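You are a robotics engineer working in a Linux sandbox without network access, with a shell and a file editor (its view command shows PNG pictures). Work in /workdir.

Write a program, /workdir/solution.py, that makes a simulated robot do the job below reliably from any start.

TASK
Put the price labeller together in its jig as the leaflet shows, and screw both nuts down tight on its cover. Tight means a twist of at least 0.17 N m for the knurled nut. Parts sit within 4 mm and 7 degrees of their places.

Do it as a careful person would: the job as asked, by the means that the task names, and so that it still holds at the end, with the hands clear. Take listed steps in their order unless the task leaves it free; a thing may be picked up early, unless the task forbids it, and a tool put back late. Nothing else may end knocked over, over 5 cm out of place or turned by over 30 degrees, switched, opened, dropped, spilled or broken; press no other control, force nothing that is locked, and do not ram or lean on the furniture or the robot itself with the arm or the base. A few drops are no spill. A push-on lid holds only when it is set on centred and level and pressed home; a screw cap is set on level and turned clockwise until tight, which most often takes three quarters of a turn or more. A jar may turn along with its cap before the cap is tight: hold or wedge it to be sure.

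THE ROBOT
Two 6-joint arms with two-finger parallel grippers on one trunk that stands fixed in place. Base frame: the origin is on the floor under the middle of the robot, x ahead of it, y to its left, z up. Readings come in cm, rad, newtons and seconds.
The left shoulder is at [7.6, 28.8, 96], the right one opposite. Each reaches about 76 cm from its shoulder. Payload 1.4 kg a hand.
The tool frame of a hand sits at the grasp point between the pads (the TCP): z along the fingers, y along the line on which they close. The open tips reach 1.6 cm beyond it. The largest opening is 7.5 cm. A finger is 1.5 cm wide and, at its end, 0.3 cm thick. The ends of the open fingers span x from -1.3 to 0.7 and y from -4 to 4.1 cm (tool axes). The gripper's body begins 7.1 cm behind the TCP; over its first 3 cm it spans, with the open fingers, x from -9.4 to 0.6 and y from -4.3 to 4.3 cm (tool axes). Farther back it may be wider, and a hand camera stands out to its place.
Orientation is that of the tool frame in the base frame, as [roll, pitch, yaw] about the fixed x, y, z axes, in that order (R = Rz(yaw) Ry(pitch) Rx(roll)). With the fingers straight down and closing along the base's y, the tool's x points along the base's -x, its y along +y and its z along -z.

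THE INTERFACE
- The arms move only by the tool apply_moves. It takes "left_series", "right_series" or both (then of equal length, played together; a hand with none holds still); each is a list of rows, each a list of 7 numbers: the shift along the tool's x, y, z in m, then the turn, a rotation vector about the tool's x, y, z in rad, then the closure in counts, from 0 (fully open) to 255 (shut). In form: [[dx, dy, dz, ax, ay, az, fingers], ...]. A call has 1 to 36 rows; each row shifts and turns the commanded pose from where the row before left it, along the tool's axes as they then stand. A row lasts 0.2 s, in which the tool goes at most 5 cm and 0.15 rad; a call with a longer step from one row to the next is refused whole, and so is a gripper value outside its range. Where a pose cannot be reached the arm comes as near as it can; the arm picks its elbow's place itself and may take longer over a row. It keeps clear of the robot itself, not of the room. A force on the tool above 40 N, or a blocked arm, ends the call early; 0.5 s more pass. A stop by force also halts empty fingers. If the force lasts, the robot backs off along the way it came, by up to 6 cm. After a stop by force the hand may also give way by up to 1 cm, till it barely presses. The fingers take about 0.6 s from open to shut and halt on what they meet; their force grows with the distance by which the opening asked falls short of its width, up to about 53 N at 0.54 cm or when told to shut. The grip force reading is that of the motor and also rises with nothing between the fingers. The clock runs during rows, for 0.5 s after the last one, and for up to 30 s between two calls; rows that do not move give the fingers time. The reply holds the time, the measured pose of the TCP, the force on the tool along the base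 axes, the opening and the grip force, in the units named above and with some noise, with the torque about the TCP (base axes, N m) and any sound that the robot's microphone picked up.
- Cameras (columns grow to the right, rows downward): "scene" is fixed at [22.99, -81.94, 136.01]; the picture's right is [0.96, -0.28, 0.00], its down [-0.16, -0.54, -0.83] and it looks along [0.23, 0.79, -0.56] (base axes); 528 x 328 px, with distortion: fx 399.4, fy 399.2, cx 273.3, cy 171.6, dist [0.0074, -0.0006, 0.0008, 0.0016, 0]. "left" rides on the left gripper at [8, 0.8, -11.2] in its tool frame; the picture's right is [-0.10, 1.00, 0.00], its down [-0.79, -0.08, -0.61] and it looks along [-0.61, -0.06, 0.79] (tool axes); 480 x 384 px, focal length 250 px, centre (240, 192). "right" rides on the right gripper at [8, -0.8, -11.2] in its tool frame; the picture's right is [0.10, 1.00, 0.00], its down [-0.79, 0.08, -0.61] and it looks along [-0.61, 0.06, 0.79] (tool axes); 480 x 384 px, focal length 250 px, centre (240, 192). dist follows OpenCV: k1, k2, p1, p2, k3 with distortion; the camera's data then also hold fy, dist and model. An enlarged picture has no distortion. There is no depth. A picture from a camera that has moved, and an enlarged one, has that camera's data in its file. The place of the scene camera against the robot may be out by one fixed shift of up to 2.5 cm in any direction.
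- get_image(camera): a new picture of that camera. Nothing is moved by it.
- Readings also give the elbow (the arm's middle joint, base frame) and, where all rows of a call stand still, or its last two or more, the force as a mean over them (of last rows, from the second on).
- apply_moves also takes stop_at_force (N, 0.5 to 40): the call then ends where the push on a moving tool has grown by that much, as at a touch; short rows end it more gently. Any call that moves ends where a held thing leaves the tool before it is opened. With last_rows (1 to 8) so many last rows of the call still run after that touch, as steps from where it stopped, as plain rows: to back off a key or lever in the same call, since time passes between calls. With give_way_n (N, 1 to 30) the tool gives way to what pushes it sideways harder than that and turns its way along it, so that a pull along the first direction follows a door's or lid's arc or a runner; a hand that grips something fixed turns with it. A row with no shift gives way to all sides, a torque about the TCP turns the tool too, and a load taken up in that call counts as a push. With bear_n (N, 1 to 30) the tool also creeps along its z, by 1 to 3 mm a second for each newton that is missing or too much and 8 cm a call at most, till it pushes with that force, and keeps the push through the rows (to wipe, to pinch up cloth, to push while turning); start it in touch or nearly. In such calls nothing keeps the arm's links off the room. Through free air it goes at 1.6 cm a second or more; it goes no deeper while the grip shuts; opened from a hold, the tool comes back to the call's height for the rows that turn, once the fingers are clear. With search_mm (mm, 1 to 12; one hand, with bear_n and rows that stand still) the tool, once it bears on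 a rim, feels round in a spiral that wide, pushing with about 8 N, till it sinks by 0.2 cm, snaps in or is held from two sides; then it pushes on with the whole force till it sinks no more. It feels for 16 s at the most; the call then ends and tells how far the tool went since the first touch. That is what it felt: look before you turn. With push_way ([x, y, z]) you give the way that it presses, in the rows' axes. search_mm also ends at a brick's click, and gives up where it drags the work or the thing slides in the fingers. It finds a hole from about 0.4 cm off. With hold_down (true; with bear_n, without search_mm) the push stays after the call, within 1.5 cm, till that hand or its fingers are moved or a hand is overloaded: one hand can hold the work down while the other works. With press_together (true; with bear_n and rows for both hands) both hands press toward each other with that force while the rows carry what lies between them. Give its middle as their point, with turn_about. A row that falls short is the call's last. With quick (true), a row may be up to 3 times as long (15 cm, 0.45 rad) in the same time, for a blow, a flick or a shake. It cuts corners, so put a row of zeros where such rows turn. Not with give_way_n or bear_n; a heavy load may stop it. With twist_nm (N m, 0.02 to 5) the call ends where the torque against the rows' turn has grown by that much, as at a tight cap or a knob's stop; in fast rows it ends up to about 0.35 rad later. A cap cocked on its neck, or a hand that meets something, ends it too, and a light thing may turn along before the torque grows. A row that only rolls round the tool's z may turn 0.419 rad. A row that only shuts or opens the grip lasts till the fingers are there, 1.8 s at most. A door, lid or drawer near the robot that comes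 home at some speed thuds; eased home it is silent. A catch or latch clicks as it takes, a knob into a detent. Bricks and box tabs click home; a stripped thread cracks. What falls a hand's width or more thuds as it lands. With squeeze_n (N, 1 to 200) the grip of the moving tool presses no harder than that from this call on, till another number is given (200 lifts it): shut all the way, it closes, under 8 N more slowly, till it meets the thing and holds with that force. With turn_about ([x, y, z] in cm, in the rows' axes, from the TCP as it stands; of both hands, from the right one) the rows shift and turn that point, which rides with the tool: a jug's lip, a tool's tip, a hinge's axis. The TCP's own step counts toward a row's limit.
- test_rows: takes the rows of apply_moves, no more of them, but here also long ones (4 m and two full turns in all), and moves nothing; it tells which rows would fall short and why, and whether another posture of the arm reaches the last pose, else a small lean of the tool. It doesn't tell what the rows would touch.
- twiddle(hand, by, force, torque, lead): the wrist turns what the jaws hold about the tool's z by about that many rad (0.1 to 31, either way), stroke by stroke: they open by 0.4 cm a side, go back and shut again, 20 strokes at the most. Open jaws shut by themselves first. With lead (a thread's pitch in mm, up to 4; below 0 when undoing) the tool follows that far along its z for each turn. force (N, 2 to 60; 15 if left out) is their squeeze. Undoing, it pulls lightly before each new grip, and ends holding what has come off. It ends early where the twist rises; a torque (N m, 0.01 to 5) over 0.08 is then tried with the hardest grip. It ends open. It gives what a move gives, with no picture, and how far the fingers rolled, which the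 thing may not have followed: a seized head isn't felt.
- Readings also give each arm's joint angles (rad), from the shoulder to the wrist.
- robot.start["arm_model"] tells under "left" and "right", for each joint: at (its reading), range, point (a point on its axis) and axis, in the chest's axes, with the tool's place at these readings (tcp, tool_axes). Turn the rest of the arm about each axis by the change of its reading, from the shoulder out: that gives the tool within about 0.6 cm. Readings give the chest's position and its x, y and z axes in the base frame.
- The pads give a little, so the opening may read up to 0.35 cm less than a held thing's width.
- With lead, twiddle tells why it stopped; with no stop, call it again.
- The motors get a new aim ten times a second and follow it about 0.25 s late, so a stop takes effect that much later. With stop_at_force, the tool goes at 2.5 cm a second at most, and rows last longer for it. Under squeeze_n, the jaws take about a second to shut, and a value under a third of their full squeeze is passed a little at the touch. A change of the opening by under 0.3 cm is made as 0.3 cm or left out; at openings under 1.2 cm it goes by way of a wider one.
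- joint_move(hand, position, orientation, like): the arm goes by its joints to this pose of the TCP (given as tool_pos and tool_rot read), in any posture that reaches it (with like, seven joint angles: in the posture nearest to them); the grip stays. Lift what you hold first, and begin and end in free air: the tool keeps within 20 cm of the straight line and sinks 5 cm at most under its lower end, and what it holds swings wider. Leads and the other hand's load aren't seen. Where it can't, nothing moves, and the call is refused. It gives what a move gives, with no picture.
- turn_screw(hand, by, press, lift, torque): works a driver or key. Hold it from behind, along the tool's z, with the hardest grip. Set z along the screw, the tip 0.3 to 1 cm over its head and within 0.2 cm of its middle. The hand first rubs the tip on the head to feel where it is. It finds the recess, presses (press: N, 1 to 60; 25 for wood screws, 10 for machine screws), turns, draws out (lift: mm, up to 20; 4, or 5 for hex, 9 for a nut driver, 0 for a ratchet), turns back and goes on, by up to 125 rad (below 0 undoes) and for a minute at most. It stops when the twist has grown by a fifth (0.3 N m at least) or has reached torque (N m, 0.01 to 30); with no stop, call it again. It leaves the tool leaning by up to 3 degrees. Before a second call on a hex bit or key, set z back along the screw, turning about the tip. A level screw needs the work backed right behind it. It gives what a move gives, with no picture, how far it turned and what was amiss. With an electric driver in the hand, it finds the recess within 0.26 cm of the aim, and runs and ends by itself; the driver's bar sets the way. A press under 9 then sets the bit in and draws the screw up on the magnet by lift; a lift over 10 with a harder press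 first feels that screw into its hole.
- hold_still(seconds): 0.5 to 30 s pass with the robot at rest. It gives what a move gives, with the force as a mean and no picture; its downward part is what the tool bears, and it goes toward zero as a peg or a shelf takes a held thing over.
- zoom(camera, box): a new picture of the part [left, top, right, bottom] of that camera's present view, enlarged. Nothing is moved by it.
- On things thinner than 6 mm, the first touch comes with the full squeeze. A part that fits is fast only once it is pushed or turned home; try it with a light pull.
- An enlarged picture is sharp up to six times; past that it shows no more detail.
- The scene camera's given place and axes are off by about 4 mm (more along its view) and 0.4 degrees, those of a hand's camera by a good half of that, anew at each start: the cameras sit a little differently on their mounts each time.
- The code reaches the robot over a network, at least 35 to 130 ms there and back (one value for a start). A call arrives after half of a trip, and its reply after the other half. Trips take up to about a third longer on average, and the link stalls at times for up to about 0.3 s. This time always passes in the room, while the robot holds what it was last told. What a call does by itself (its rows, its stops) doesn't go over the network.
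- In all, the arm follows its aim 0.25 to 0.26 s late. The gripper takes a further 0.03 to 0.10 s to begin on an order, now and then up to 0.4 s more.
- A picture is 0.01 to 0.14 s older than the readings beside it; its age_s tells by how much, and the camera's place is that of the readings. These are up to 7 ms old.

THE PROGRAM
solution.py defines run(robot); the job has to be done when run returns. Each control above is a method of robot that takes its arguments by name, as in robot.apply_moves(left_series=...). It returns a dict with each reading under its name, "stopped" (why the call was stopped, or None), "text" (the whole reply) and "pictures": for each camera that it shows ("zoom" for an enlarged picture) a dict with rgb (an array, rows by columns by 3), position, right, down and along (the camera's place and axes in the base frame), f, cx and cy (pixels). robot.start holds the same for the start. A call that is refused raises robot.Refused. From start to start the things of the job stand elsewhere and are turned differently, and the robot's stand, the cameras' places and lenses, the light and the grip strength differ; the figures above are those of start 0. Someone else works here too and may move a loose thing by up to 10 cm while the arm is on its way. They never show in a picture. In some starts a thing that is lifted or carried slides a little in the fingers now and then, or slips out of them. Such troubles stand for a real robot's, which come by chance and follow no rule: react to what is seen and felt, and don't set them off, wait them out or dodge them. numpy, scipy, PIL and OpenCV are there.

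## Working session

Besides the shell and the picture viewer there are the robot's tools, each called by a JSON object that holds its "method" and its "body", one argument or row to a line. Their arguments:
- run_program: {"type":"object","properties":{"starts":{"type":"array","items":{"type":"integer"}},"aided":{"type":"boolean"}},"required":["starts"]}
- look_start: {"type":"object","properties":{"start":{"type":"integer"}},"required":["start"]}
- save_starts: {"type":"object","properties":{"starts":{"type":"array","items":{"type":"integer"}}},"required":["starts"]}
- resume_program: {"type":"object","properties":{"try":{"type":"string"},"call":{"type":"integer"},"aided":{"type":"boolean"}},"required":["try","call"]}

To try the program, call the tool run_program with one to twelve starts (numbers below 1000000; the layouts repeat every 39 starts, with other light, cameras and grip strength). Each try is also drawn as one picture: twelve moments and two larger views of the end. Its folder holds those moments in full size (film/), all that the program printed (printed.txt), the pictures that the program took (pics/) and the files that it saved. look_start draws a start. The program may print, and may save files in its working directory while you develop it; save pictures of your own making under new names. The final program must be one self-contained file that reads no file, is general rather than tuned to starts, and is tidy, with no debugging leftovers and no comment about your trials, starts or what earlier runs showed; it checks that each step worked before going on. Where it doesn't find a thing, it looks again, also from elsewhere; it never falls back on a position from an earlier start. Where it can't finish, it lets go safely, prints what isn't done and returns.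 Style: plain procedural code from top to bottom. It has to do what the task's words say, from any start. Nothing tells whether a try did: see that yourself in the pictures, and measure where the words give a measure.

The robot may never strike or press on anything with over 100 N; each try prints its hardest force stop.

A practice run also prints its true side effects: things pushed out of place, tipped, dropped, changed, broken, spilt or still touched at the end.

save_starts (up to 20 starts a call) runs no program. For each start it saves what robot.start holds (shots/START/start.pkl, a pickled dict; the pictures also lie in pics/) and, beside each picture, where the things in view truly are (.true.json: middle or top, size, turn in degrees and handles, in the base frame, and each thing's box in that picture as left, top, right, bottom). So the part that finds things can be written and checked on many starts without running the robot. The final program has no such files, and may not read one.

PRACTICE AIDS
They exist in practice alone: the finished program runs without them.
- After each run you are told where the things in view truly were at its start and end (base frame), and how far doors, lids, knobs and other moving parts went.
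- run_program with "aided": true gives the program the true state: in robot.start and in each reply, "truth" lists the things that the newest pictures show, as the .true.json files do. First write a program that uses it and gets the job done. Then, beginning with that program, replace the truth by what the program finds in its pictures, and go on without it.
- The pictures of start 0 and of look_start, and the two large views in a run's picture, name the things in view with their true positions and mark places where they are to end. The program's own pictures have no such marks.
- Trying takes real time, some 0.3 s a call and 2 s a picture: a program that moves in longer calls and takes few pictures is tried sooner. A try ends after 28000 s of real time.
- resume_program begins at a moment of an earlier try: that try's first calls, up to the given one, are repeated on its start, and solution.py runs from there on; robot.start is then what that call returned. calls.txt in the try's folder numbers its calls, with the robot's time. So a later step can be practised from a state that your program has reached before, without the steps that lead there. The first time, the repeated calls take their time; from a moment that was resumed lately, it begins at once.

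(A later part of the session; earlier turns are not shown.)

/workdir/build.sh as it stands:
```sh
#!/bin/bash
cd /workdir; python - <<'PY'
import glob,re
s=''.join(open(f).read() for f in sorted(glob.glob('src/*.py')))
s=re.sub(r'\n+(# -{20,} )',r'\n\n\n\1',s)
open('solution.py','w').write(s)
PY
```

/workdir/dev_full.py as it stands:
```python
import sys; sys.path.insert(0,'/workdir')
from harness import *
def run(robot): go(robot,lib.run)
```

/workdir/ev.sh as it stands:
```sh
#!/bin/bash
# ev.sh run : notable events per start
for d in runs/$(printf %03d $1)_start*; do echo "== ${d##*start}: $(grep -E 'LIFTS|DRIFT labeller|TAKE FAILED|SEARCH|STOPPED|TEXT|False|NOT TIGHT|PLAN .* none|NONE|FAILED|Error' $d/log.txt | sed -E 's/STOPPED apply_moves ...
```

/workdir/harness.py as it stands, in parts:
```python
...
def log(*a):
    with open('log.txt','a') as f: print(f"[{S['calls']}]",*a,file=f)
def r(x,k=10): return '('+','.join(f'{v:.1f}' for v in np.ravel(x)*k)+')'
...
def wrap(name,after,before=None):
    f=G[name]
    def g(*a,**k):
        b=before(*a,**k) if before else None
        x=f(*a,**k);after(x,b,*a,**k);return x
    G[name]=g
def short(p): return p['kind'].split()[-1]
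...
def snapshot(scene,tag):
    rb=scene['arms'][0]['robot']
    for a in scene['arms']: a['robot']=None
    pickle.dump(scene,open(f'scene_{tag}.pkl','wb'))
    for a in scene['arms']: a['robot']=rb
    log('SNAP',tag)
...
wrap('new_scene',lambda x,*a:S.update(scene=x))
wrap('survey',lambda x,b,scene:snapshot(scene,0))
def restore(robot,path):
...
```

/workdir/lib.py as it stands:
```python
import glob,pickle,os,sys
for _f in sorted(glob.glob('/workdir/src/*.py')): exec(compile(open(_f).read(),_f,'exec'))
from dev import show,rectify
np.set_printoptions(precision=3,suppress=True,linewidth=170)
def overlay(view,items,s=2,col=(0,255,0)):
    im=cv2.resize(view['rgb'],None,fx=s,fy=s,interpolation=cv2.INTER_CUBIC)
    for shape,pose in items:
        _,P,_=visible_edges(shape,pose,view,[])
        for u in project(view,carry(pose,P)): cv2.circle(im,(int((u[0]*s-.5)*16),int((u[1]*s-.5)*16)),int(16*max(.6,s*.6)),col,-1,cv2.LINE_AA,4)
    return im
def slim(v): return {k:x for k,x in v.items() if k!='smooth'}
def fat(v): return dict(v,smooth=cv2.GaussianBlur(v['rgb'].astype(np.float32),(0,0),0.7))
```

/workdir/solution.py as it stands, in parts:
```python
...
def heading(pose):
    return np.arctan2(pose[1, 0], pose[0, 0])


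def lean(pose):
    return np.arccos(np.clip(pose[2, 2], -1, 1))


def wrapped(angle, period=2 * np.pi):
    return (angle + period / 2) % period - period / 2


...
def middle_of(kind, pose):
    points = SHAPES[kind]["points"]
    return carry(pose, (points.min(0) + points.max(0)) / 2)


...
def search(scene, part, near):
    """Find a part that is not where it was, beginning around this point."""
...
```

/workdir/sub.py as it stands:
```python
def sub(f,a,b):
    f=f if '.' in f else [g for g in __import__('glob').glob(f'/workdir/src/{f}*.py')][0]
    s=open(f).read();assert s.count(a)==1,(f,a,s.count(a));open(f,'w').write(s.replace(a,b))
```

View /tmp/a.png

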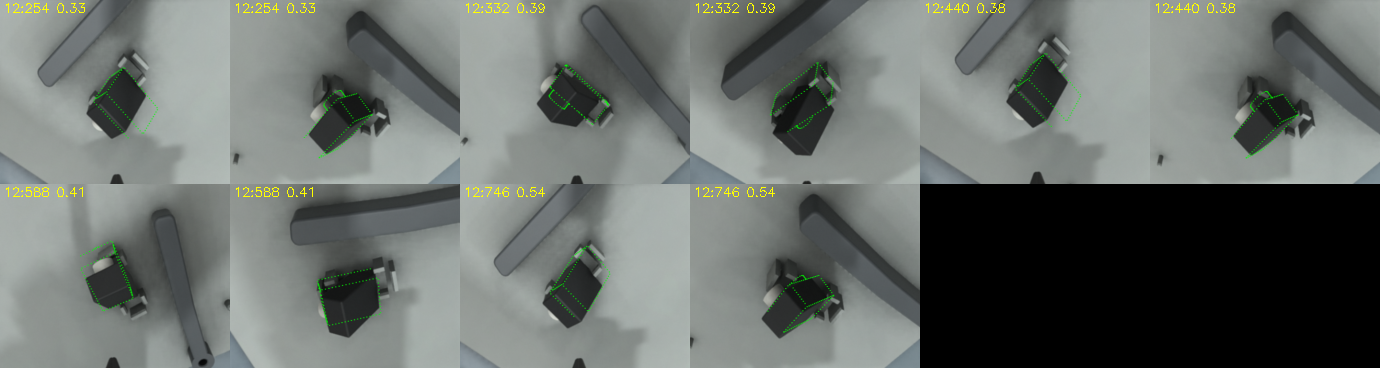

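```bash
cd /workdir; rm -f runs/045_*/V.pkl runs/046_*/V.pkl; python - <<'EOF'
from sub import sub
sub('/workdir/harness.py',"wrap('survey',lambda x,b,scene:snapshot(scene,0))","""def a_survey(x,b,scene):
    out=[]
    for p in scene['parts']:
        ts=[t for n,g in S.get('seen',{}).items() if n.split()[-1]==short(p) for t in g]
        if not p['found']: out.append(short(p)+' unfound');continue
        m=middle_of(p['kind'],p['pose']);t=min(ts,key=lambda t:np.linalg.norm(m-t['centre']),default=None)
        if t is None: continue
        dy=wrapped(np.degrees(heading(p['pose']))-90-t['yaw'],360);dt=np.degrees(lean(p['pose']))-t['tilt']
        if np.linalg.norm(m-t['centre'])>2 or short(p) in('head','lever','cover') and (abs(dt)>15 or abs(dy)>15 and t['tilt']<30): out.append(f"{short(p)} off {r(m-t['centre'],1)} yaw {dy:.0f} tilt {dt:.0f}/{t['tilt']}")
    log('SURVEY',out);snapshot(scene,0)
wrap('survey',a_survey)""")
EOF
cp dev_full.py solution.py; python -c "import harness"
```

```text
(no output)
```

{"method": "run_program", "body": {
  "starts": [59,60,61,62,63,64,65,66,67,68,88,97],
  "aided": true
}}

```text
start 59: the program ran to its end; ended at 1824 s after 856 calls; force stops 0; side effects: none; picture: runs/047_start59/film.png
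truly, at the start (base frame, cm): label roll middle [42.8, 32.5, 75.5], turned -90.0 degrees; feed wheel middle [25.0, 8.0, 75.0], turned -65.0 degrees; ink roller middle [30.5, 6.0, 75.0], turned -171.0 degrees; print head middle [44.2, 19.5, 75.9], turned 1.0 degrees; return spring middle [50.9, 9.1, 75.2], turned 91.0 degrees; squeeze lever middle [34.7, 23.5, 75.8], turned -148.0 degrees; labeller cover middle [41.8, -44.4, 76.1], turned -8.0 degrees; knurled nut middle [56.9, -15.7, 74.6], turned -98.0 degrees; knurled nut middle [30.7, -4.9, 74.6], turned 107.0 degrees; labeller parts board middle [43.6, 20.0, 75.2], turned -91.0 degrees; labeller case middle [46.2, -8.9, 77.3], turned -90.0 degrees; labeller jig middle [46.0, -9.0, 75.2], turned -90.0 degrees; cover board middle [42.3, -41.1, 74.8], turned -98.0 degrees; labeller leaflet middle [73.0, -13.2, 87.3], turned -87.0 degrees
truly, at the end (base frame, cm): print head middle [47.3, -1.2, 76.8], turned -90.0 degrees; return spring middle [47.6, -14.5, 77.3], turned 90.0 degrees; squeeze lever middle [42.3, -13.7, 76.7], turned -91.0 degrees; labeller cover middle [46.2, -8.8, 78.4], turned -90.0 degrees; knurled nut middle [47.6, -19.1, 79.0], turned -89.0 degrees; knurled nut middle [49.5, 1.7, 79.0], turned 139.0 degrees; cover board middle [42.3, -41.1, 74.8], turned -98.0 degrees; bleach ticket middle [48.6, 52.2, 77.1], turned -90.0 degrees; toilet cleaner ticket middle [53.4, 52.2, 77.1], turned -90.0 degrees; bathroom cleaner ticket middle [48.6, 61.8, 77.1], turned -90.0 degrees; labeller parts board middle [43.6, 20.0, 75.2], turned -91.0 degrees; ticket board middle [51.0, 57.0, 75.0], turned -90.0 degrees; cistern block box middle [56.0, -58.5, 78.1], turned -86.0 degrees; floor cleaner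 ticket middle [53.4, 61.8, 77.1], turned -90.0 degrees; small toilet cleaner bottle middle [61.6, 45.1, 82.9], turned 78.0 degrees; small floor cleaner bottle middle [61.6, 54.0, 82.9], turned -100.0 degrees
truly, parts that move: yellow display tray left inner wall turns from 90 (shut) to 0 (open) degrees: 0 at the start, 0 to 0 on the way, 0 at the end; yellow display tray left back ear turns from 90 (shut) to 0 (open) degrees: 0 at the start, 0 to 0 on the way, 0 at the end; yellow display tray left wall top turns from 90 (shut) to 0 (open) degrees: 0 at the start, 0 to 0 on the way, 0 at the end; yellow display tray left outer wall turns from 90 (shut) to 0 (open) degrees: 0 at the start, 0 to 0 on the way, 0 at the end; yellow display tray left front ear turns from 90 (shut) to 0 (open) degrees: 0 at the start, 0 to 0 on the way, 0 at the end
The labeller is put together and both nuts are tight.
VERDICT head 1 roller 1 wheel 1 lever 2 spring 1 roll 1 cover 1 nut 0 nut 0 856

start 60: the program ran to its end; ended at 1927 s after 906 calls; force stops 0; side effects: none; picture: runs/047_start60/film.png
truly, at the start (base frame, cm): label roll middle [42.7, 4.5, 75.6], turned -54.0 degrees; feed wheel middle [60.8, 18.9, 75.8], turned -118.0 degrees; ink roller middle [38.5, -8.6, 75.0], turned 105.0 degrees; print head middle [54.7, 14.2, 75.9], turned 132.0 degrees; return spring middle [33.5, 18.6, 74.6], turned 71.0 degrees; squeeze lever middle [33.9, 0.2, 75.0], turned -108.0 degrees; labeller cover middle [53.1, -48.7, 76.1], turned 2.0 degrees; knurled nut middle [36.1, -26.9, 74.6], turned -113.0 degrees; knurled nut middle [36.5, -16.8, 74.6], turned -155.0 degrees; labeller jig middle [56.0, -14.0, 75.2], turned -90.0 degrees; bleach ticket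 middle [58.6, 47.2, 77.1], turned -90.0 degrees; cover board middle [53.1, -45.4, 74.8], turned -88.0 degrees; labeller case middle [56.2, -13.9, 77.3], turned -90.0 degrees; bathroom cleaner ticket middle [58.6, 56.8, 77.1], turned -90.0 degrees; toilet cleaner ticket middle [63.4, 47.2, 77.1], turned -90.0 degrees; ticket board middle [61.0, 52.0, 75.0], turned -90.0 degrees
truly, at the end (base frame, cm): label roll middle [57.7, -12.4, 76.8], turned 22.0 degrees; feed wheel middle [53.4, -8.8, 76.7], turned -120.0 degrees; ink roller middle [53.3, -4.8, 76.7], turned 111.0 degrees; print head middle [57.3, -6.3, 76.8], turned -90.0 degrees; squeeze lever middle [52.4, -18.9, 76.7], turned -90.0 degrees; labeller cover middle [56.3, -14.0, 78.4], turned -90.0 degrees; knurled nut middle [57.6, -24.2, 79.0], turned -113.0 degrees; knurled nut middle [59.5, -3.4, 79.0], turned -167.0 degrees; cover board middle [53.1, -45.4, 74.8], turned -88.0 degrees; bleach ticket middle [58.6, 47.2, 77.1], turned -90.0 degrees; bathroom cleaner ticket middle [58.6, 56.8, 77.1], turned -90.0 degrees
truly, parts that move: yellow display tray left inner wall turns from 90 (shut) to 0 (open) degrees: 0 at the start, 0 to 0 on the way, 0 at the end; yellow display tray left wall top turns from 90 (shut) to 0 (open) degrees: 0 at the start, 0 to 0 on the way, 0 at the end; yellow display tray left front ear turns from 90 (shut) to 0 (open) degrees: 0 at the start, 0 to 0 on the way, 0 at the end; yellow display tray left outer wall turns from 90 (shut) to 0 (open) degrees: 0 at the start, 0 to 0 on the way, 0 at the end
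The labeller is put together and both nuts are tight.
VERDICT head 1 roller 1 wheel 1 lever 1 spring 1 roll 1 cover 1 nut 0 nut 0 906

start 61: the program ran to its end; ended at 1846 s after 914 calls; force stops 0; side effects: none; picture: runs/047_start61/film.png
truly, at the start (base frame, cm): label roll middle [61.5, 26.9, 75.9], turned -147.0 degrees; feed wheel middle [72.3, 19.5, 75.0], turned -168.0 degrees; ink roller middle [38.4, -2.2, 75.0], turned 82.0 degrees; print head middle [52.8, 23.6, 75.9], turned 149.0 degrees; return spring middle [35.9, 5.8, 74.6], turned 7.0 degrees; squeeze lever middle [35.6, 18.7, 75.5], turned 39.0 degrees; labeller cover middle [53.7, -43.2, 76.1], turned 2.0 degrees; knurled nut middle [51.2, -33.2, 75.4], turned 132.0 degrees; knurled nut middle [54.3, -26.9, 74.6], turned 30.0 degrees; cover board middle [51.4, -39.7, 74.8], turned -88.0 degrees; bleach ticket middle [58.6, 52.2, 77.1], turned -90.0 degrees; bathroom cleaner ticket middle [58.6, 61.8, 77.1], turned -90.0 degrees; labeller parts board middle [53.0, 18.8, 75.2], turned -90.0 degrees; toilet cleaner ticket middle [63.4, 52.2, 77.1], turned -90.0 degrees; ticket board middle [61.0, 57.0, 75.0], turned -90.0 degrees; floor cleaner ticket middle [63.4, 61.8, 77.1], turned -90.0 degrees
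truly, at the end (base frame, cm): label roll middle [57.6, -7.4, 76.8], turned -177.0 degrees; feed wheel middle [53.3, -3.8, 76.7], turned -169.0 degrees; ink roller middle [53.3, 0.2, 76.7], turned 73.0 degrees; print head middle [57.3, -1.4, 76.8], turned -90.0 degrees; return spring middle [57.6, -14.5, 77.3], turned 90.0 degrees; squeeze lever middle [52.5, -13.9, 76.7], turned -89.0 degrees; labeller cover middle [56.2, -9.1, 78.4], turned -90.0 degrees; knurled nut middle [57.6, -19.2, 79.0], turned 141.0 degrees; knurled nut middle [59.5, 1.6, 79.0], turned 53.0 degrees; cover board middle [51.4, -39.7, 74.8], turned -88.0 degrees; bleach ticket middle [58.6, 52.2, 77.1], turned -90.0 degrees; bathroom cleaner ticket middle [58.6, 61.8, 77.1], turned -90.0 degrees; labeller parts board middle [53.0, 18.8, 75.2], turned -90.0 degrees; toilet cleaner ticket middle [63.4, 52.2, 77.1], turned -90.0 degrees
truly, parts that move: yellow display tray left inner wall turns from 90 (shut) to 0 (open) degrees: 0 at the start, 0 to 0 on the way, 0 at the end; yellow display tray left back ear turns from 90 (shut) to 0 (open) degrees: 0 at the start, 0 to 0 on the way, 0 at the end; yellow display tray left outer wall turns from 90 (shut) to 0 (open) degrees: 0 at the start, 0 to 0 on the way, 0 at the end; yellow display tray left wall top turns from 90 (shut) to 0 (open) degrees: 0 at the start, 0 to 0 on the way, 0 at the end; yellow display tray left front ear turns from 90 (shut) to 0 (open) degrees: 0 at the start, 0 to 0 on the way, 0 at the end
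The labeller is put together and both nuts are tight.
VERDICT head 1 roller 1 wheel 1 lever 1 spring 1 roll 1 cover 1 nut 0 nut 0 914

start 62: the program ran to its end; ended at 1726 s after 810 calls; force stops 0; side effects: none; picture: runs/047_start62/film.png
truly, at the start (base frame, cm): label roll middle [45.0, 18.2, 75.9], turned 40.0 degrees; feed wheel middle [40.4, 37.6, 75.0], turned -112.0 degrees; print head middle [43.7, 28.4, 75.9], turned 87.0 degrees; return spring middle [40.3, 32.3, 75.4], turned -175.0 degrees; squeeze lever middle [32.5, 27.4, 75.8], turned -62.0 degrees; labeller cover middle [47.6, -34.3, 76.1], turned 2.0 degrees; knurled nut middle [47.5, -24.4, 75.4], turned 30.0 degrees; knurled nut middle [44.7, -46.2, 74.6], turned 81.0 degrees; bleach ticket middle [53.6, 57.2, 77.1], turned -90.0 degrees; labeller jig middle [51.0, -4.0, 75.2], turned -90.0 degrees; labeller parts board middle [45.3, 23.7, 75.2], turned -92.0 degrees; labeller case middle [51.2, -3.9, 77.3], turned -90.0 degrees; cover board middle [47.6, -31.0, 74.8], turned -88.0 degrees; toilet cleaner ticket middle [58.4, 57.2, 77.1], turned -90.0 degrees; bathroom cleaner ticket middle [53.6, 66.8, 77.1], turned -90.0 degrees; ticket board middle [56.0, 62.0, 75.0], turned -90.0 degrees
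truly, at the end (base frame, cm): label roll middle [52.5, -2.2, 76.8], turned 26.0 degrees; ink roller middle [48.3, 5.4, 76.7], turned 161.0 degrees; print head middle [52.3, 3.8, 76.8], turned -90.0 degrees; squeeze lever middle [47.4, -8.7, 76.7], turned -89.0 degrees; labeller cover middle [51.1, -3.9, 78.4], turned -90.0 degrees; knurled nut middle [54.5, 6.7, 79.0], turned 51.0 degrees; knurled nut middle [52.6, -14.1, 79.0], turned 112.0 degrees; cover board middle [47.6, -31.0, 74.8], turned -88.0 degrees; labeller parts board middle [45.3, 23.7, 75.2], turned -92.0 degrees; cistern block box middle [61.0, -53.5, 78.1], turned -86.0 degrees
truly, parts that move: yellow display tray left inner wall turns from 90 (shut) to 0 (open) degrees: 0 at the start, 0 to 0 on the way, 0 at the end; yellow display tray left back ear turns from 90 (shut) to 0 (open) degrees: 0 at the start, 0 to 0 on the way, 0 at the end; yellow display tray left wall top turns from 90 (shut) to 0 (open) degrees: 0 at the start, 0 to 0 on the way, 0 at the end; yellow display tray left outer wall turns from 90 (shut) to 0 (open) degrees: 0 at the start, 0 to 0 on the way, 0 at the end; yellow display tray left front ear turns from 90 (shut) to 0 (open) degrees: 0 at the start, 0 to 0 on the way, 0 at the end
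The labeller is put together and both nuts are tight.
VERDICT head 1 roller 1 wheel 1 lever 1 spring 1 roll 1 cover 1 nut 0 nut 0 810

start 63: the program ran to its end; ended at 1704 s after 807 calls; force stops 0; side effects: none; picture: runs/047_start63/film.png
truly, at the start (base frame, cm): label roll middle [40.5, 32.6, 75.6], turned 30.0 degrees; feed wheel middle [72.3, 20.4, 75.0], turned -152.0 degrees; ink roller middle [31.9, -4.3, 75.0], turned -168.0 degrees; print head middle [42.9, 19.2, 75.9], turned -108.0 degrees; return spring middle [37.8, 8.0, 74.6], turned 144.0 degrees; squeeze lever middle [24.4, 22.1, 75.0], turned 104.0 degrees; labeller cover middle [36.8, -38.5, 76.1], turned 180.0 degrees; knurled nut middle [57.6, -20.4, 74.6], turned 145.0 degrees; knurled nut middle [51.3, -38.8, 75.4], turned 0.0 degrees; cover board middle [42.1, -37.2, 74.8], turned -91.0 degrees; labeller jig middle [46.0, -9.0, 75.2], turned -90.0 degrees; labeller case middle [46.2, -8.9, 77.3], turned -90.0 degrees; labeller parts board middle [43.5, 21.0, 75.2], turned -90.0 degrees; labeller leaflet middle [72.4, -13.8, 87.3], turned -94.0 degrees
truly, at the end (base frame, cm): feed wheel middle [43.4, -3.7, 76.7], turned -164.0 degrees; print head middle [47.4, -1.3, 76.8], turned -90.0 degrees; return spring middle [47.5, -14.5, 77.3], turned -90.0 degrees; squeeze lever middle [42.3, -13.7, 76.7], turned -90.0 degrees; labeller cover middle [46.2, -9.0, 78.4], turned -90.0 degrees; knurled nut middle [49.5, 1.6, 79.0], turned 173.0 degrees; knurled nut middle [47.6, -19.2, 79.0], turned 9.0 degrees; cover board middle [42.1, -37.2, 74.8], turned -91.0 degrees; bleach ticket middle [48.6, 52.2, 77.1], turned -90.0 degrees; toilet cleaner ticket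 middle [53.4, 52.2, 77.1], turned -90.0 degrees; bathroom cleaner ticket middle [48.6, 61.8, 77.1], turned -90.0 degrees; labeller parts board middle [43.5, 21.0, 75.2], turned -90.0 degrees; ticket board middle [51.0, 57.0, 75.0], turned -90.0 degrees; floor cleaner ticket middle [53.4, 61.8, 77.1], turned -90.0 degrees; small toilet cleaner bottle middle [61.6, 45.1, 82.9], turned 78.0 degrees; cistern block box middle [56.0, -58.5, 78.1], turned -86.0 degrees
truly, parts that move: yellow display tray left inner wall turns from 90 (shut) to 0 (open) degrees: 0 at the start, 0 to 0 on the way, 0 at the end; yellow display tray left wall top turns from 90 (shut) to 0 (open) degrees: 0 at the start, 0 to 0 on the way, 0 at the end; yellow display tray left outer wall turns from 90 (shut) to 0 (open) degrees: 0 at the start, 0 to 0 on the way, 0 at the end
The labeller is put together and both nuts are tight.
VERDICT head 1 roller 1 wheel 1 lever 2 spring 1 roll 1 cover 1 nut 0 nut 0 807

start 64: the program ran to its end; ended at 1824 s after 886 calls; force stops 0; side effects: none; picture: runs/047_start64/film.png
truly, at the start (base frame, cm): label roll middle [49.5, 31.8, 75.9], turned 154.0 degrees; feed wheel middle [66.5, -4.0, 75.0], turned -20.0 degrees; ink roller middle [67.5, 12.5, 75.0], turned 68.0 degrees; print head middle [51.8, 22.8, 75.9], turned 172.0 degrees; return spring middle [35.5, 26.9, 74.6], turned -142.0 degrees; squeeze lever middle [45.9, 16.4, 75.8], turned 165.0 degrees; labeller cover middle [52.3, -35.7, 76.1], turned -1.0 degrees; knurled nut middle [43.9, -3.2, 74.6], turned 14.0 degrees; knurled nut middle [38.3, -4.0, 74.6], turned 28.0 degrees; labeller jig middle [56.0, -4.0, 75.2], turned -90.0 degrees; labeller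 case middle [56.2, -3.9, 77.3], turned -90.0 degrees; cover board middle [52.4, -32.4, 74.8], turned -91.0 degrees; bleach ticket middle [58.6, 57.2, 77.1], turned -90.0 degrees; labeller parts board middle [53.5, 26.0, 75.2], turned -90.0 degrees; bathroom cleaner ticket middle [58.6, 66.8, 77.1], turned -90.0 degrees
truly, at the end (base frame, cm): label roll middle [57.6, -2.3, 76.8], turned 96.0 degrees; feed wheel middle [53.4, 1.2, 76.7], turned -30.0 degrees; print head middle [57.4, 3.6, 76.8], turned -90.0 degrees; squeeze lever middle [52.5, -8.9, 76.7], turned -89.0 degrees; labeller cover middle [56.1, -4.1, 78.4], turned -90.0 degrees; knurled nut middle [59.6, 6.5, 79.0], turned 43.0 degrees; knurled nut middle [57.6, -14.3, 79.0], turned 17.0 degrees; cover board middle [52.4, -32.4, 74.8], turned -91.0 degrees; labeller parts board middle [53.5, 26.0, 75.2], turned -90.0 degrees; bleach ticket middle [58.6, 57.2, 77.1], turned -90.0 degrees
truly, parts that move: yellow display tray left inner wall turns from 90 (shut) to 0 (open) degrees: 0 at the start, 0 to 0 on the way, 0 at the end; yellow display tray left wall top turns from 90 (shut) to 0 (open) degrees: 0 at the start, 0 to 0 on the way, 0 at the end; yellow display tray left front ear turns from 90 (shut) to 0 (open) degrees: 0 at the start, 0 to 0 on the way, 0 at the end; yellow display tray left outer wall turns from 90 (shut) to 0 (open) degrees: 0 at the start, 0 to 0 on the way, 0 at the end
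The labeller is put together and both nuts are tight.
VERDICT head 1 roller 1 wheel 1 lever 1 spring 1 roll 1 cover 1 nut 0 nut 0 886

start 65: the program ran to its end; ended at 2036 s after 995 calls; force stops 0; side effects: none; picture: runs/047_start65/film.png
truly, at the start (base frame, cm): label roll middle [69.2, 21.4, 75.9], turned 170.0 degrees; feed wheel middle [43.1, 14.1, 75.8], turned -33.0 degrees; ink roller middle [44.3, -14.4, 75.0], turned -179.0 degrees; print head middle [53.0, 25.9, 75.9], turned 77.0 degrees; return spring middle [34.6, 22.0, 74.6], turned -16.0 degrees; squeeze lever middle [38.8, 1.2, 75.0], turned 41.0 degrees; labeller cover middle [47.4, -41.9, 76.1], turned 166.0 degrees; knurled nut middle [40.8, -23.0, 74.6], turned -127.0 degrees; knurled nut middle [39.9, -15.2, 74.6], turned -27.0 degrees; bleach ticket middle [58.6, 52.2, 77.1], turned -90.0 degrees; cover board middle [53.5, -39.0, 74.8], turned -90.0 degrees; labeller parts board middle [53.8, 24.2, 75.2], turned -88.0 degrees; bathroom cleaner ticket middle [58.6, 61.8, 77.1], turned -90.0 degrees; toilet cleaner ticket middle [63.4, 52.2, 77.1], turned -90.0 degrees; ticket board middle [61.0, 57.0, 75.0], turned -90.0 degrees; floor cleaner ticket middle [63.4, 61.8, 77.1], turned -90.0 degrees
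truly, at the end (base frame, cm): label roll middle [57.6, -7.4, 76.8], turned 151.0 degrees; feed wheel middle [53.4, -3.8, 76.7], turned -78.0 degrees; ink roller middle [53.3, 0.2, 76.7], turned -175.0 degrees; print head middle [57.3, -1.4, 76.8], turned -90.0 degrees; squeeze lever middle [52.4, -13.9, 76.7], turned -90.0 degrees; labeller cover middle [56.2, -9.0, 78.4], turned -89.0 degrees; knurled nut middle [57.6, -19.3, 79.0], turned -137.0 degrees; knurled nut middle [59.5, 1.6, 79.0], turned -17.0 degrees; cover board middle [53.5, -39.0, 74.8], turned -90.0 degrees; bleach ticket middle [58.6, 52.2, 77.1], turned -90.0 degrees; labeller parts board middle [53.8, 24.2, 75.2], turned -88.0 degrees; bathroom cleaner ticket middle [58.6, 61.8, 77.1], turned -90.0 degrees
truly, parts that move: yellow display tray left inner wall turns from 90 (shut) to 0 (open) degrees: 0 at the start, 0 to 0 on the way, 0 at the end; yellow display tray left wall top turns from 90 (shut) to 0 (open) degrees: 0 at the start, 0 to 0 on the way, 0 at the end; yellow display tray left front ear turns from 90 (shut) to 0 (open) degrees: 0 at the start, 0 to 0 on the way, 0 at the end; yellow display tray left outer wall turns from 90 (shut) to 0 (open) degrees: 0 at the start, 0 to 0 on the way, 0 at the end
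The labeller is put together and both nuts are tight.
VERDICT head 1 roller 1 wheel 1 lever 1 spring 1 roll 1 cover 0 nut 0 nut 0 995

start 66: the program ran to its end; ended at 1736 s after 813 calls; force stops 0; side effects: none; picture: runs/047_start66/film.png
truly, at the start (base frame, cm): label roll middle [36.0, 22.3, 75.9], turned 100.0 degrees; feed wheel middle [46.8, 25.9, 75.8], turned 84.0 degrees; ink roller middle [40.8, 9.9, 75.0], turned 149.0 degrees; print head middle [50.0, 35.5, 75.9], turned -90.0 degrees; return spring middle [30.8, 34.3, 74.6], turned -129.0 degrees; squeeze lever middle [35.4, 42.4, 75.0], turned 2.0 degrees; labeller cover middle [46.6, -32.7, 76.1], turned -5.0 degrees; knurled nut middle [36.1, -1.0, 74.6], turned -101.0 degrees; knurled nut middle [54.2, -19.2, 75.1], turned -123.0 degrees; labeller parts board middle [48.5, 31.0, 75.2], turned -90.0 degrees; labeller case middle [51.2, 1.1, 77.3], turned -90.0 degrees; labeller jig middle [51.0, 1.0, 75.2], turned -90.0 degrees; cover board middle [46.9, -29.4, 74.8], turned -95.0 degrees
truly, at the end (base frame, cm): feed wheel middle [48.4, 6.4, 76.7], turned 63.0 degrees; ink roller middle [48.3, 10.4, 76.7], turned 147.0 degrees; print head middle [52.4, 8.7, 76.8], turned -90.0 degrees; squeeze lever middle [47.5, -3.7, 76.7], turned -89.0 degrees; labeller cover middle [51.2, 1.2, 78.4], turned -89.0 degrees; knurled nut middle [54.5, 11.7, 79.0], turned -93.0 degrees; knurled nut middle [52.6, -9.2, 79.0], turned 164.0 degrees; labeller parts board middle [48.5, 31.0, 75.2], turned -90.0 degrees; cover board middle [46.9, -29.4, 74.8], turned -95.0 degrees; cistern block box middle [61.0, -48.5, 78.1], turned -86.0 degrees
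truly, parts that move: yellow display tray left inner wall turns from 90 (shut) to 0 (open) degrees: 0 at the start, 0 to 0 on the way, 0 at the end; yellow display tray left outer wall turns from 90 (shut) to 0 (open) degrees: 0 at the start, 0 to 0 on the way, 0 at the end; yellow display tray left front ear turns from 90 (shut) to 0 (open) degrees: 0 at the start, 0 to 0 on the way, 0 at the end; yellow display tray left back ear turns from 90 (shut) to 0 (open) degrees: 0 at the start, 0 to 0 on the way, 0 at the end; yellow display tray left wall top turns from 90 (shut) to 0 (open) degrees: 0 at the start, 0 to 0 on the way, 0 at the end
The labeller is put together and both nuts are tight.
VERDICT head 1 roller 1 wheel 1 lever 0 spring 1 roll 1 cover 1 nut 0 nut 0 813

start 67: the program ran to its end; ended at 1866 s after 883 calls; force stops 0; side effects: none; picture: runs/047_start67/film.png
truly, at the start (base frame, cm): label roll middle [41.8, 35.5, 75.9], turned 178.0 degrees; feed wheel middle [43.0, 5.2, 75.0], turned -157.0 degrees; ink roller middle [62.0, 27.5, 75.8], turned -179.0 degrees; print head middle [55.0, 29.8, 75.9], turned -68.0 degrees; return spring middle [50.1, 20.9, 75.4], turned 97.0 degrees; squeeze lever middle [42.5, 19.2, 75.7], turned 52.0 degrees; labeller cover middle [49.0, -40.0, 76.1], turned -78.0 degrees; knurled nut middle [40.8, 0.1, 74.6], turned 70.0 degrees; knurled nut middle [63.2, -31.5, 75.4], turned 20.0 degrees; labeller jig middle [56.0, -4.0, 75.2], turned -90.0 degrees; labeller case middle [56.2, -3.9, 77.3], turned -90.0 degrees; cover board middle [49.2, -37.8, 74.8], turned -92.0 degrees; bleach ticket middle [58.6, 57.2, 77.1], turned -90.0 degrees; labeller parts board middle [56.0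, 29.5, 75.2], turned -90.0 degrees; toilet cleaner ticket middle [63.4, 57.2, 77.1], turned -90.0 degrees; ticket board middle [61.0, 62.0, 75.0], turned -90.0 degrees
truly, at the end (base frame, cm): feed wheel middle [53.3, 1.2, 76.7], turned 172.0 degrees; ink roller middle [53.3, 5.3, 76.7], turned 156.0 degrees; print head middle [57.3, 3.7, 76.8], turned -90.0 degrees; return spring middle [57.5, -9.5, 77.3], turned 90.0 degrees; squeeze lever middle [52.5, -8.8, 76.7], turned -89.0 degrees; labeller cover middle [56.1, -4.0, 78.4], turned -89.0 degrees; knurled nut middle [59.5, 6.6, 79.0], turned 76.0 degrees; knurled nut middle [57.6, -14.2, 79.0], turned 17.0 degrees; cover board middle [49.2, -37.8, 74.8], turned -92.0 degrees; labeller parts board middle [56.0, 29.5, 75.2], turned -90.0 degrees; bleach ticket middle [58.6, 57.2, 77.1], turned -90.0 degrees
truly, parts that move: yellow display tray left inner wall turns from 90 (shut) to 0 (open) degrees: 0 at the start, 0 to 0 on the way, 0 at the end; yellow display tray left wall top turns from 90 (shut) to 0 (open) degrees: 0 at the start, 0 to 0 on the way, 0 at the end; yellow display tray left outer wall turns from 90 (shut) to 0 (open) degrees: 0 at the start, 0 to 0 on the way, 0 at the end; yellow display tray left back ear turns from 90 (shut) to 0 (open) degrees: 0 at the start, 0 to 0 on the way, 0 at the end; yellow display tray left front ear turns from 90 (shut) to 0 (open) degrees: 0 at the start, 0 to 0 on the way, 0 at the end
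The labeller is put together and both nuts are tight.
VERDICT head 1 roller 1 wheel 1 lever 0 spring 1 roll 1 cover 1 nut 0 nut 0 883

start 68: the program ran to its end; ended at 1794 s after 847 calls; force stops 0; side effects: none; picture: runs/047_start68/film.png
truly, at the start (base frame, cm): label roll middle [37.4, 15.6, 75.1], turned 169.0 degrees; feed wheel middle [40.4, 42.1, 75.4], turned 1.0 degrees; ink roller middle [50.5, 17.8, 75.0], turned 130.0 degrees; print head middle [45.4, 27.2, 75.9], turned -59.0 degrees; return spring middle [34.7, -0.1, 74.6], turned 66.0 degrees; squeeze lever middle [36.3, 31.9, 75.8], turned 178.0 degrees; labeller cover middle [47.0, -30.6, 76.1], turned 6.0 degrees; knurled nut middle [39.9, -41.6, 74.6], turned -24.0 degrees; knurled nut middle [40.5, -18.8, 75.4], turned -53.0 degrees; cover board middle [46.7, -27.3, 74.8], turned -84.0 degrees; labeller case middle [51.2, 1.1, 77.3], turned -90.0 degrees; labeller jig middle [51.0, 1.0, 75.2], turned -90.0 degrees; labeller parts board middle [48.5, 31.0, 75.2], turned -90.0 degrees; cistern block box middle [61.0, -48.5, 78.1], turned -86.0 degrees
truly, at the end (base frame, cm): label roll middle [52.5, 2.7, 76.8], turned 160.0 degrees; ink roller middle [48.3, 10.3, 76.7], turned 124.0 degrees; print head middle [52.3, 8.8, 76.8], turned -90.0 degrees; squeeze lever middle [47.4, -3.8, 76.7], turned -90.0 degrees; labeller cover middle [51.2, 1.0, 78.4], turned -89.0 degrees; knurled nut middle [52.6, -9.2, 79.0], turned 21.0 degrees; knurled nut middle [54.5, 11.6, 79.0], turned -3.0 degrees; labeller parts board middle [48.5, 31.0, 75.2], turned -90.0 degrees; cover board middle [46.7, -27.3, 74.8], turned -84.0 degrees; cistern block box middle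 [61.0, -48.5, 78.1], turned -86.0 degrees
truly, parts that move: yellow display tray left inner wall turns from 90 (shut) to 0 (open) degrees: 0 at the start, 0 to 0 on the way, 0 at the end; yellow display tray left outer wall turns from 90 (shut) to 0 (open) degrees: 0 at the start, 0 to 0 on the way, 0 at the end; yellow display tray left back ear turns from 90 (shut) to 0 (open) degrees: 0 at the start, 0 to 0 on the way, 0 at the end; yellow display tray left wall top turns from 90 (shut) to 0 (open) degrees: 0 at the start, 0 to 0 on the way, 0 at the end; yellow display tray left front ear turns from 90 (shut) to 0 (open) degrees: 0 at the start, 0 to 0 on the way, 0 at the end
The labeller is put together and both nuts are tight.
VERDICT head 2 roller 1 wheel 1 lever 1 spring 2 roll 1 cover 0 nut 0 nut 0 847

start 88: the program ran to its end; ended at 1861 s after 907 calls; force stops 0; side effects: none; picture: runs/047_start88/film.png
truly, at the start (base frame, cm): label roll middle [65.9, 40.7, 75.1], turned -107.0 degrees; feed wheel middle [74.5, 24.4, 75.0], turned 19.0 degrees; ink roller middle [41.9, 1.1, 75.0], turned 50.0 degrees; print head middle [55.0, 30.5, 75.9], turned -90.0 degrees; return spring middle [36.1, 25.9, 74.6], turned -161.0 degrees; squeeze lever middle [39.2, 18.2, 75.8], turned 178.0 degrees; labeller cover middle [48.0, -39.6, 76.1], turned -92.0 degrees; knurled nut middle [62.9, -23.3, 74.6], turned -176.0 degrees; knurled nut middle [36.8, -20.0, 74.6], turned -98.0 degrees; cover board middle [53.3, -35.1, 74.8], turned -91.0 degrees; labeller parts board middle [53.5, 26.0, 75.2], turned -90.0 degrees; labeller case middle [56.2, -3.9, 77.3], turned -90.0 degrees; labeller jig middle [56.0, -4.0, 75.2], turned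 -90.0 degrees; cistern block box middle [66.0, -53.5, 78.1], turned -86.0 degrees
truly, at the end (base frame, cm): label roll middle [57.6, -2.3, 76.8], turned 155.0 degrees; feed wheel middle [53.4, 1.3, 76.7], turned 16.0 degrees; ink roller middle [53.3, 5.3, 76.7], turned 57.0 degrees; print head middle [57.3, 3.7, 76.8], turned -90.0 degrees; squeeze lever middle [52.5, -8.9, 76.7], turned -89.0 degrees; labeller cover middle [56.2, -3.9, 78.4], turned -89.0 degrees; knurled nut middle [57.6, -14.2, 79.0], turned 133.0 degrees; knurled nut middle [59.5, 6.6, 79.0], turned -68.0 degrees; cover board middle [53.3, -35.1, 74.8], turned -91.0 degrees; labeller parts board middle [53.5, 26.0, 75.2], turned -90.0 degrees; bleach ticket middle [58.6, 57.2, 77.1], turned -90.0 degrees
truly, parts that move: yellow display tray left inner wall turns from 90 (shut) to 0 (open) degrees: 0 at the start, 0 to 0 on the way, 0 at the end; yellow display tray left wall top turns from 90 (shut) to 0 (open) degrees: 0 at the start, 0 to 0 on the way, 0 at the end; yellow display tray left front ear turns from 90 (shut) to 0 (open) degrees: 0 at the start, 0 to 0 on the way, 0 at the end; yellow display tray left outer wall turns from 90 (shut) to 0 (open) degrees: 0 at the start, 0 to 0 on the way, 0 at the end
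The labeller is put together and both nuts are tight.
VERDICT head 1 roller 1 wheel 1 lever 1 spring 2 roll 1 cover 1 nut 0 nut 0 907

start 97: the program ran to its end; ended at 2079 s after 1004 calls; force stops 0; side effects: none; picture: runs/047_start97/film.png
truly, at the start (base frame, cm): label roll middle [29.9, 7.9, 75.1], turned -113.0 degrees; feed wheel middle [39.3, 43.0, 75.0], turned -149.0 degrees; ink roller middle [45.2, 21.7, 75.8], turned 9.0 degrees; print head middle [39.0, 27.6, 75.9], turned -29.0 degrees; return spring middle [31.9, 42.8, 74.6], turned 163.0 degrees; squeeze lever middle [51.0, 37.7, 75.8], turned -47.0 degrees; labeller cover middle [42.9, -29.4, 76.1], turned -3.0 degrees; knurled nut middle [33.5, -17.5, 75.4], turned -10.0 degrees; knurled nut middle [57.4, -4.3, 74.6], turned 129.0 degrees; labeller parts board middle [41.0, 30.0, 75.2], turned -89.0 degrees; labeller jig middle [46.0, 1.0, 75.2], turned -90.0 degrees; cover board middle [43.1, -26.1, 74.8], turned -93.0 degrees; labeller case middle [46.2, 1.1, 77.3], turned -90.0 degrees; labeller leaflet middle [71.7, -3.2, 87.3], turned -93.0 degrees
truly, at the end (base frame, cm): ink roller middle [43.4, 10.3, 76.7], turned -1.0 degrees; squeeze lever middle [42.6, -3.7, 76.7], turned -89.0 degrees; labeller cover middle [46.2, 1.0, 78.4], turned -90.0 degrees; knurled nut middle [47.6, -9.1, 79.0], turned -17.0 degrees; knurled nut middle [49.5, 11.7, 79.0], turned 144.0 degrees; labeller parts board middle [41.0, 30.0, 75.2], turned -89.0 degrees; cover board middle [43.1, -26.1, 74.8], turned -93.0 degrees; cistern block box middle [56.0, -48.5, 78.1], turned -86.0 degrees; small toilet cleaner bottle middle [61.6, 55.1, 82.9], turned 78.0 degrees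; yellow display tray left front ear middle [51.1, -63.9, 74.1], turned to 0.0 degrees (shut 90.0, open 0.0); small floor cleaner bottle middle [61.6, 64.0, 82.9], turned -100.0 degrees
truly, parts that move: yellow display tray left front ear turns from 90 (shut) to 0 (open) degrees: 0 at the start, 0 to 0 on the way, 0 at the end; yellow display tray left inner wall turns from 90 (shut) to 0 (open) degrees: 0 at the start, 0 to 0 on the way, 0 at the end; yellow display tray left back ear turns from 90 (shut) to 0 (open) degrees: 0 at the start, 0 to 0 on the way, 0 at the end; yellow display tray left wall top turns from 90 (shut) to 0 (open) degrees: 0 at the start, 0 to 0 on the way, 0 at the end
The labeller is put together and both nuts are tight.
VERDICT head 1 roller 1 wheel 1 lever 1 spring 1 roll 1 cover 1 nut 0 nut 0 1004
```

```bash
cd /workdir; ./build.sh; cp solution.py /tmp/final2.py; rm -rf /tmp/src_final2; cp -r src /tmp/src_final2; grep -h SURVEY runs/047_*/log.txt | cut -c1-110 | tr '\n' ' '; echo; ./ev.sh 47 9; for k in head lever spring cover wheel; do echo $k $(for d in runs/047_*; do grep -B400 'SNAP 0' $d/log.txt | grep "identify.*$k" | awk '{for(i=1;i<=NF;i++) if ($i ~ /^0\.[0-9][0-9]$/) print $i}' | sort | tail -1; done); done
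```

```text
[165] SURVEY [] [165] SURVEY [] [165] SURVEY [] [163] SURVEY [] [165] SURVEY [] [173] SURVEY [] [165] SURVEY ['wheel unfound'] [165] SURVEY [] [171] SURVEY [] [164] SURVEY ['wheel unfound'] [169] SURVEY [] [167] SURVEY [] 
== 59: [448] STOP the held thing left th;[448] pick nut False;[463] SEARCH nut True;
== 60: 
== 61: [321] sight lever 0.09 NONE;[323] sight lever 0.12 NONE;[325] sight lever 0.17 NONE;[325] TAKE FAILED lever;[325] pick lever False;[336] SEARCH lever True;
== 62: [299] sight spring 0.00 NONE;[301] sight spring 0.00 NONE;[303] sight spring 0.00 NONE;[303] TAKE FAILED spring;[303] pick spring False;[314] SEARCH spring True;
== 63: 
== 64: 
== 65: [338] SEARCH wheel True;
== 66: 
== 67: 
== 68: [273] SEARCH wheel True;[673] sight nut 0.19 NONE;[674] STOP the held thing left th;[688] SEARCH nut True;
== 88: [565] DRIFT labeller cover [ 56.4 -4. 78.4 -90. ] ;
== 97: [686] DRIFT labeller cover [ 46.1 1.2 78.4 -90. ] ;
head 0.85 0.89 0.92 0.95 0.80 0.88 0.78 0.90 0.90 0.93 0.82 0.86
lever 0.84 0.85 0.93 0.91 0.90 0.90 0.84 0.92 0.90 0.86 0.91 0.89
spring 0.73 0.86 0.81 0.86 0.71 0.81 0.75 0.84 0.79 0.79 0.75 0.69
cover 0.75 0.89 0.89 0.85 0.87 0.87 0.94 0.83 0.90 0.91 0.88 0.92
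wheel 0.94 0.97 0.92 0.99 0.42 0.96 0.91 0.65 0.99 0.91
```

```bash
cd /workdir && cmp solution.py /tmp/final2.py && echo same && wc -l solution.py && awk 'length>120' solution.py | wc -l && python -m pyflakes solution.py 2>&1 | head; python -c "import ast;ast.parse(open('solution.py').read());print('ok')"; grep -n "open(\|truth\|np.load\|imwrite\|pickle" solution.py | head
```

```text
same
2458 solution.py
0
python3.13: No module named pyflakes
ok
```

```bash
cd /workdir && python - <<'E'
import ast,re
src=open('solution.py').read()
t=ast.parse(src)
names=[]
for n in t.body:
    if isinstance(n,ast.FunctionDef): names.append(n.name)
    elif isinstance(n,ast.Assign):
        for tg in n.targets:
            for x in ast.walk(tg):
                if isinstance(x,ast.Name): names.append(x.id)
    elif isinstance(n,ast.ClassDef): names.append(n.name)
    elif isinstance(n,(ast.Import,ast.ImportFrom)):
        for a in n.names: names.append((a.asname or a.name).split('.')[0])
for nm in names:
    if len(re.findall(r'\b'+nm+r'\b',src))<2: print('unused',nm)
import collections
print([k for k,v in collections.Counter(names).items() if v>1])
# unused locals
for f in ast.walk(t):
    if isinstance(f,ast.FunctionDef):
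        st={x.id for x in ast.walk(f) if isinstance(x,ast.Name) and isinstance(x.ctx,ast.Store)}
        ld={x.id for x in ast.walk(f) if isinstance(x,ast.Name) and isinstance(x.ctx,ast.Load)}
        u=st-ld-{'_'}
        if u: print(f.name,u)
        args={a.arg for a in f.args.args}-ld
        if args: print('arg',f.name,args)
print([ (i+1,l.strip()) for i,l in enumerate(src.split('\n')) if re.search(r'\b(trial|start \d|earlier run|debug|TODO)\b',l)])
E
```

```text
unused run
[]
[]
```

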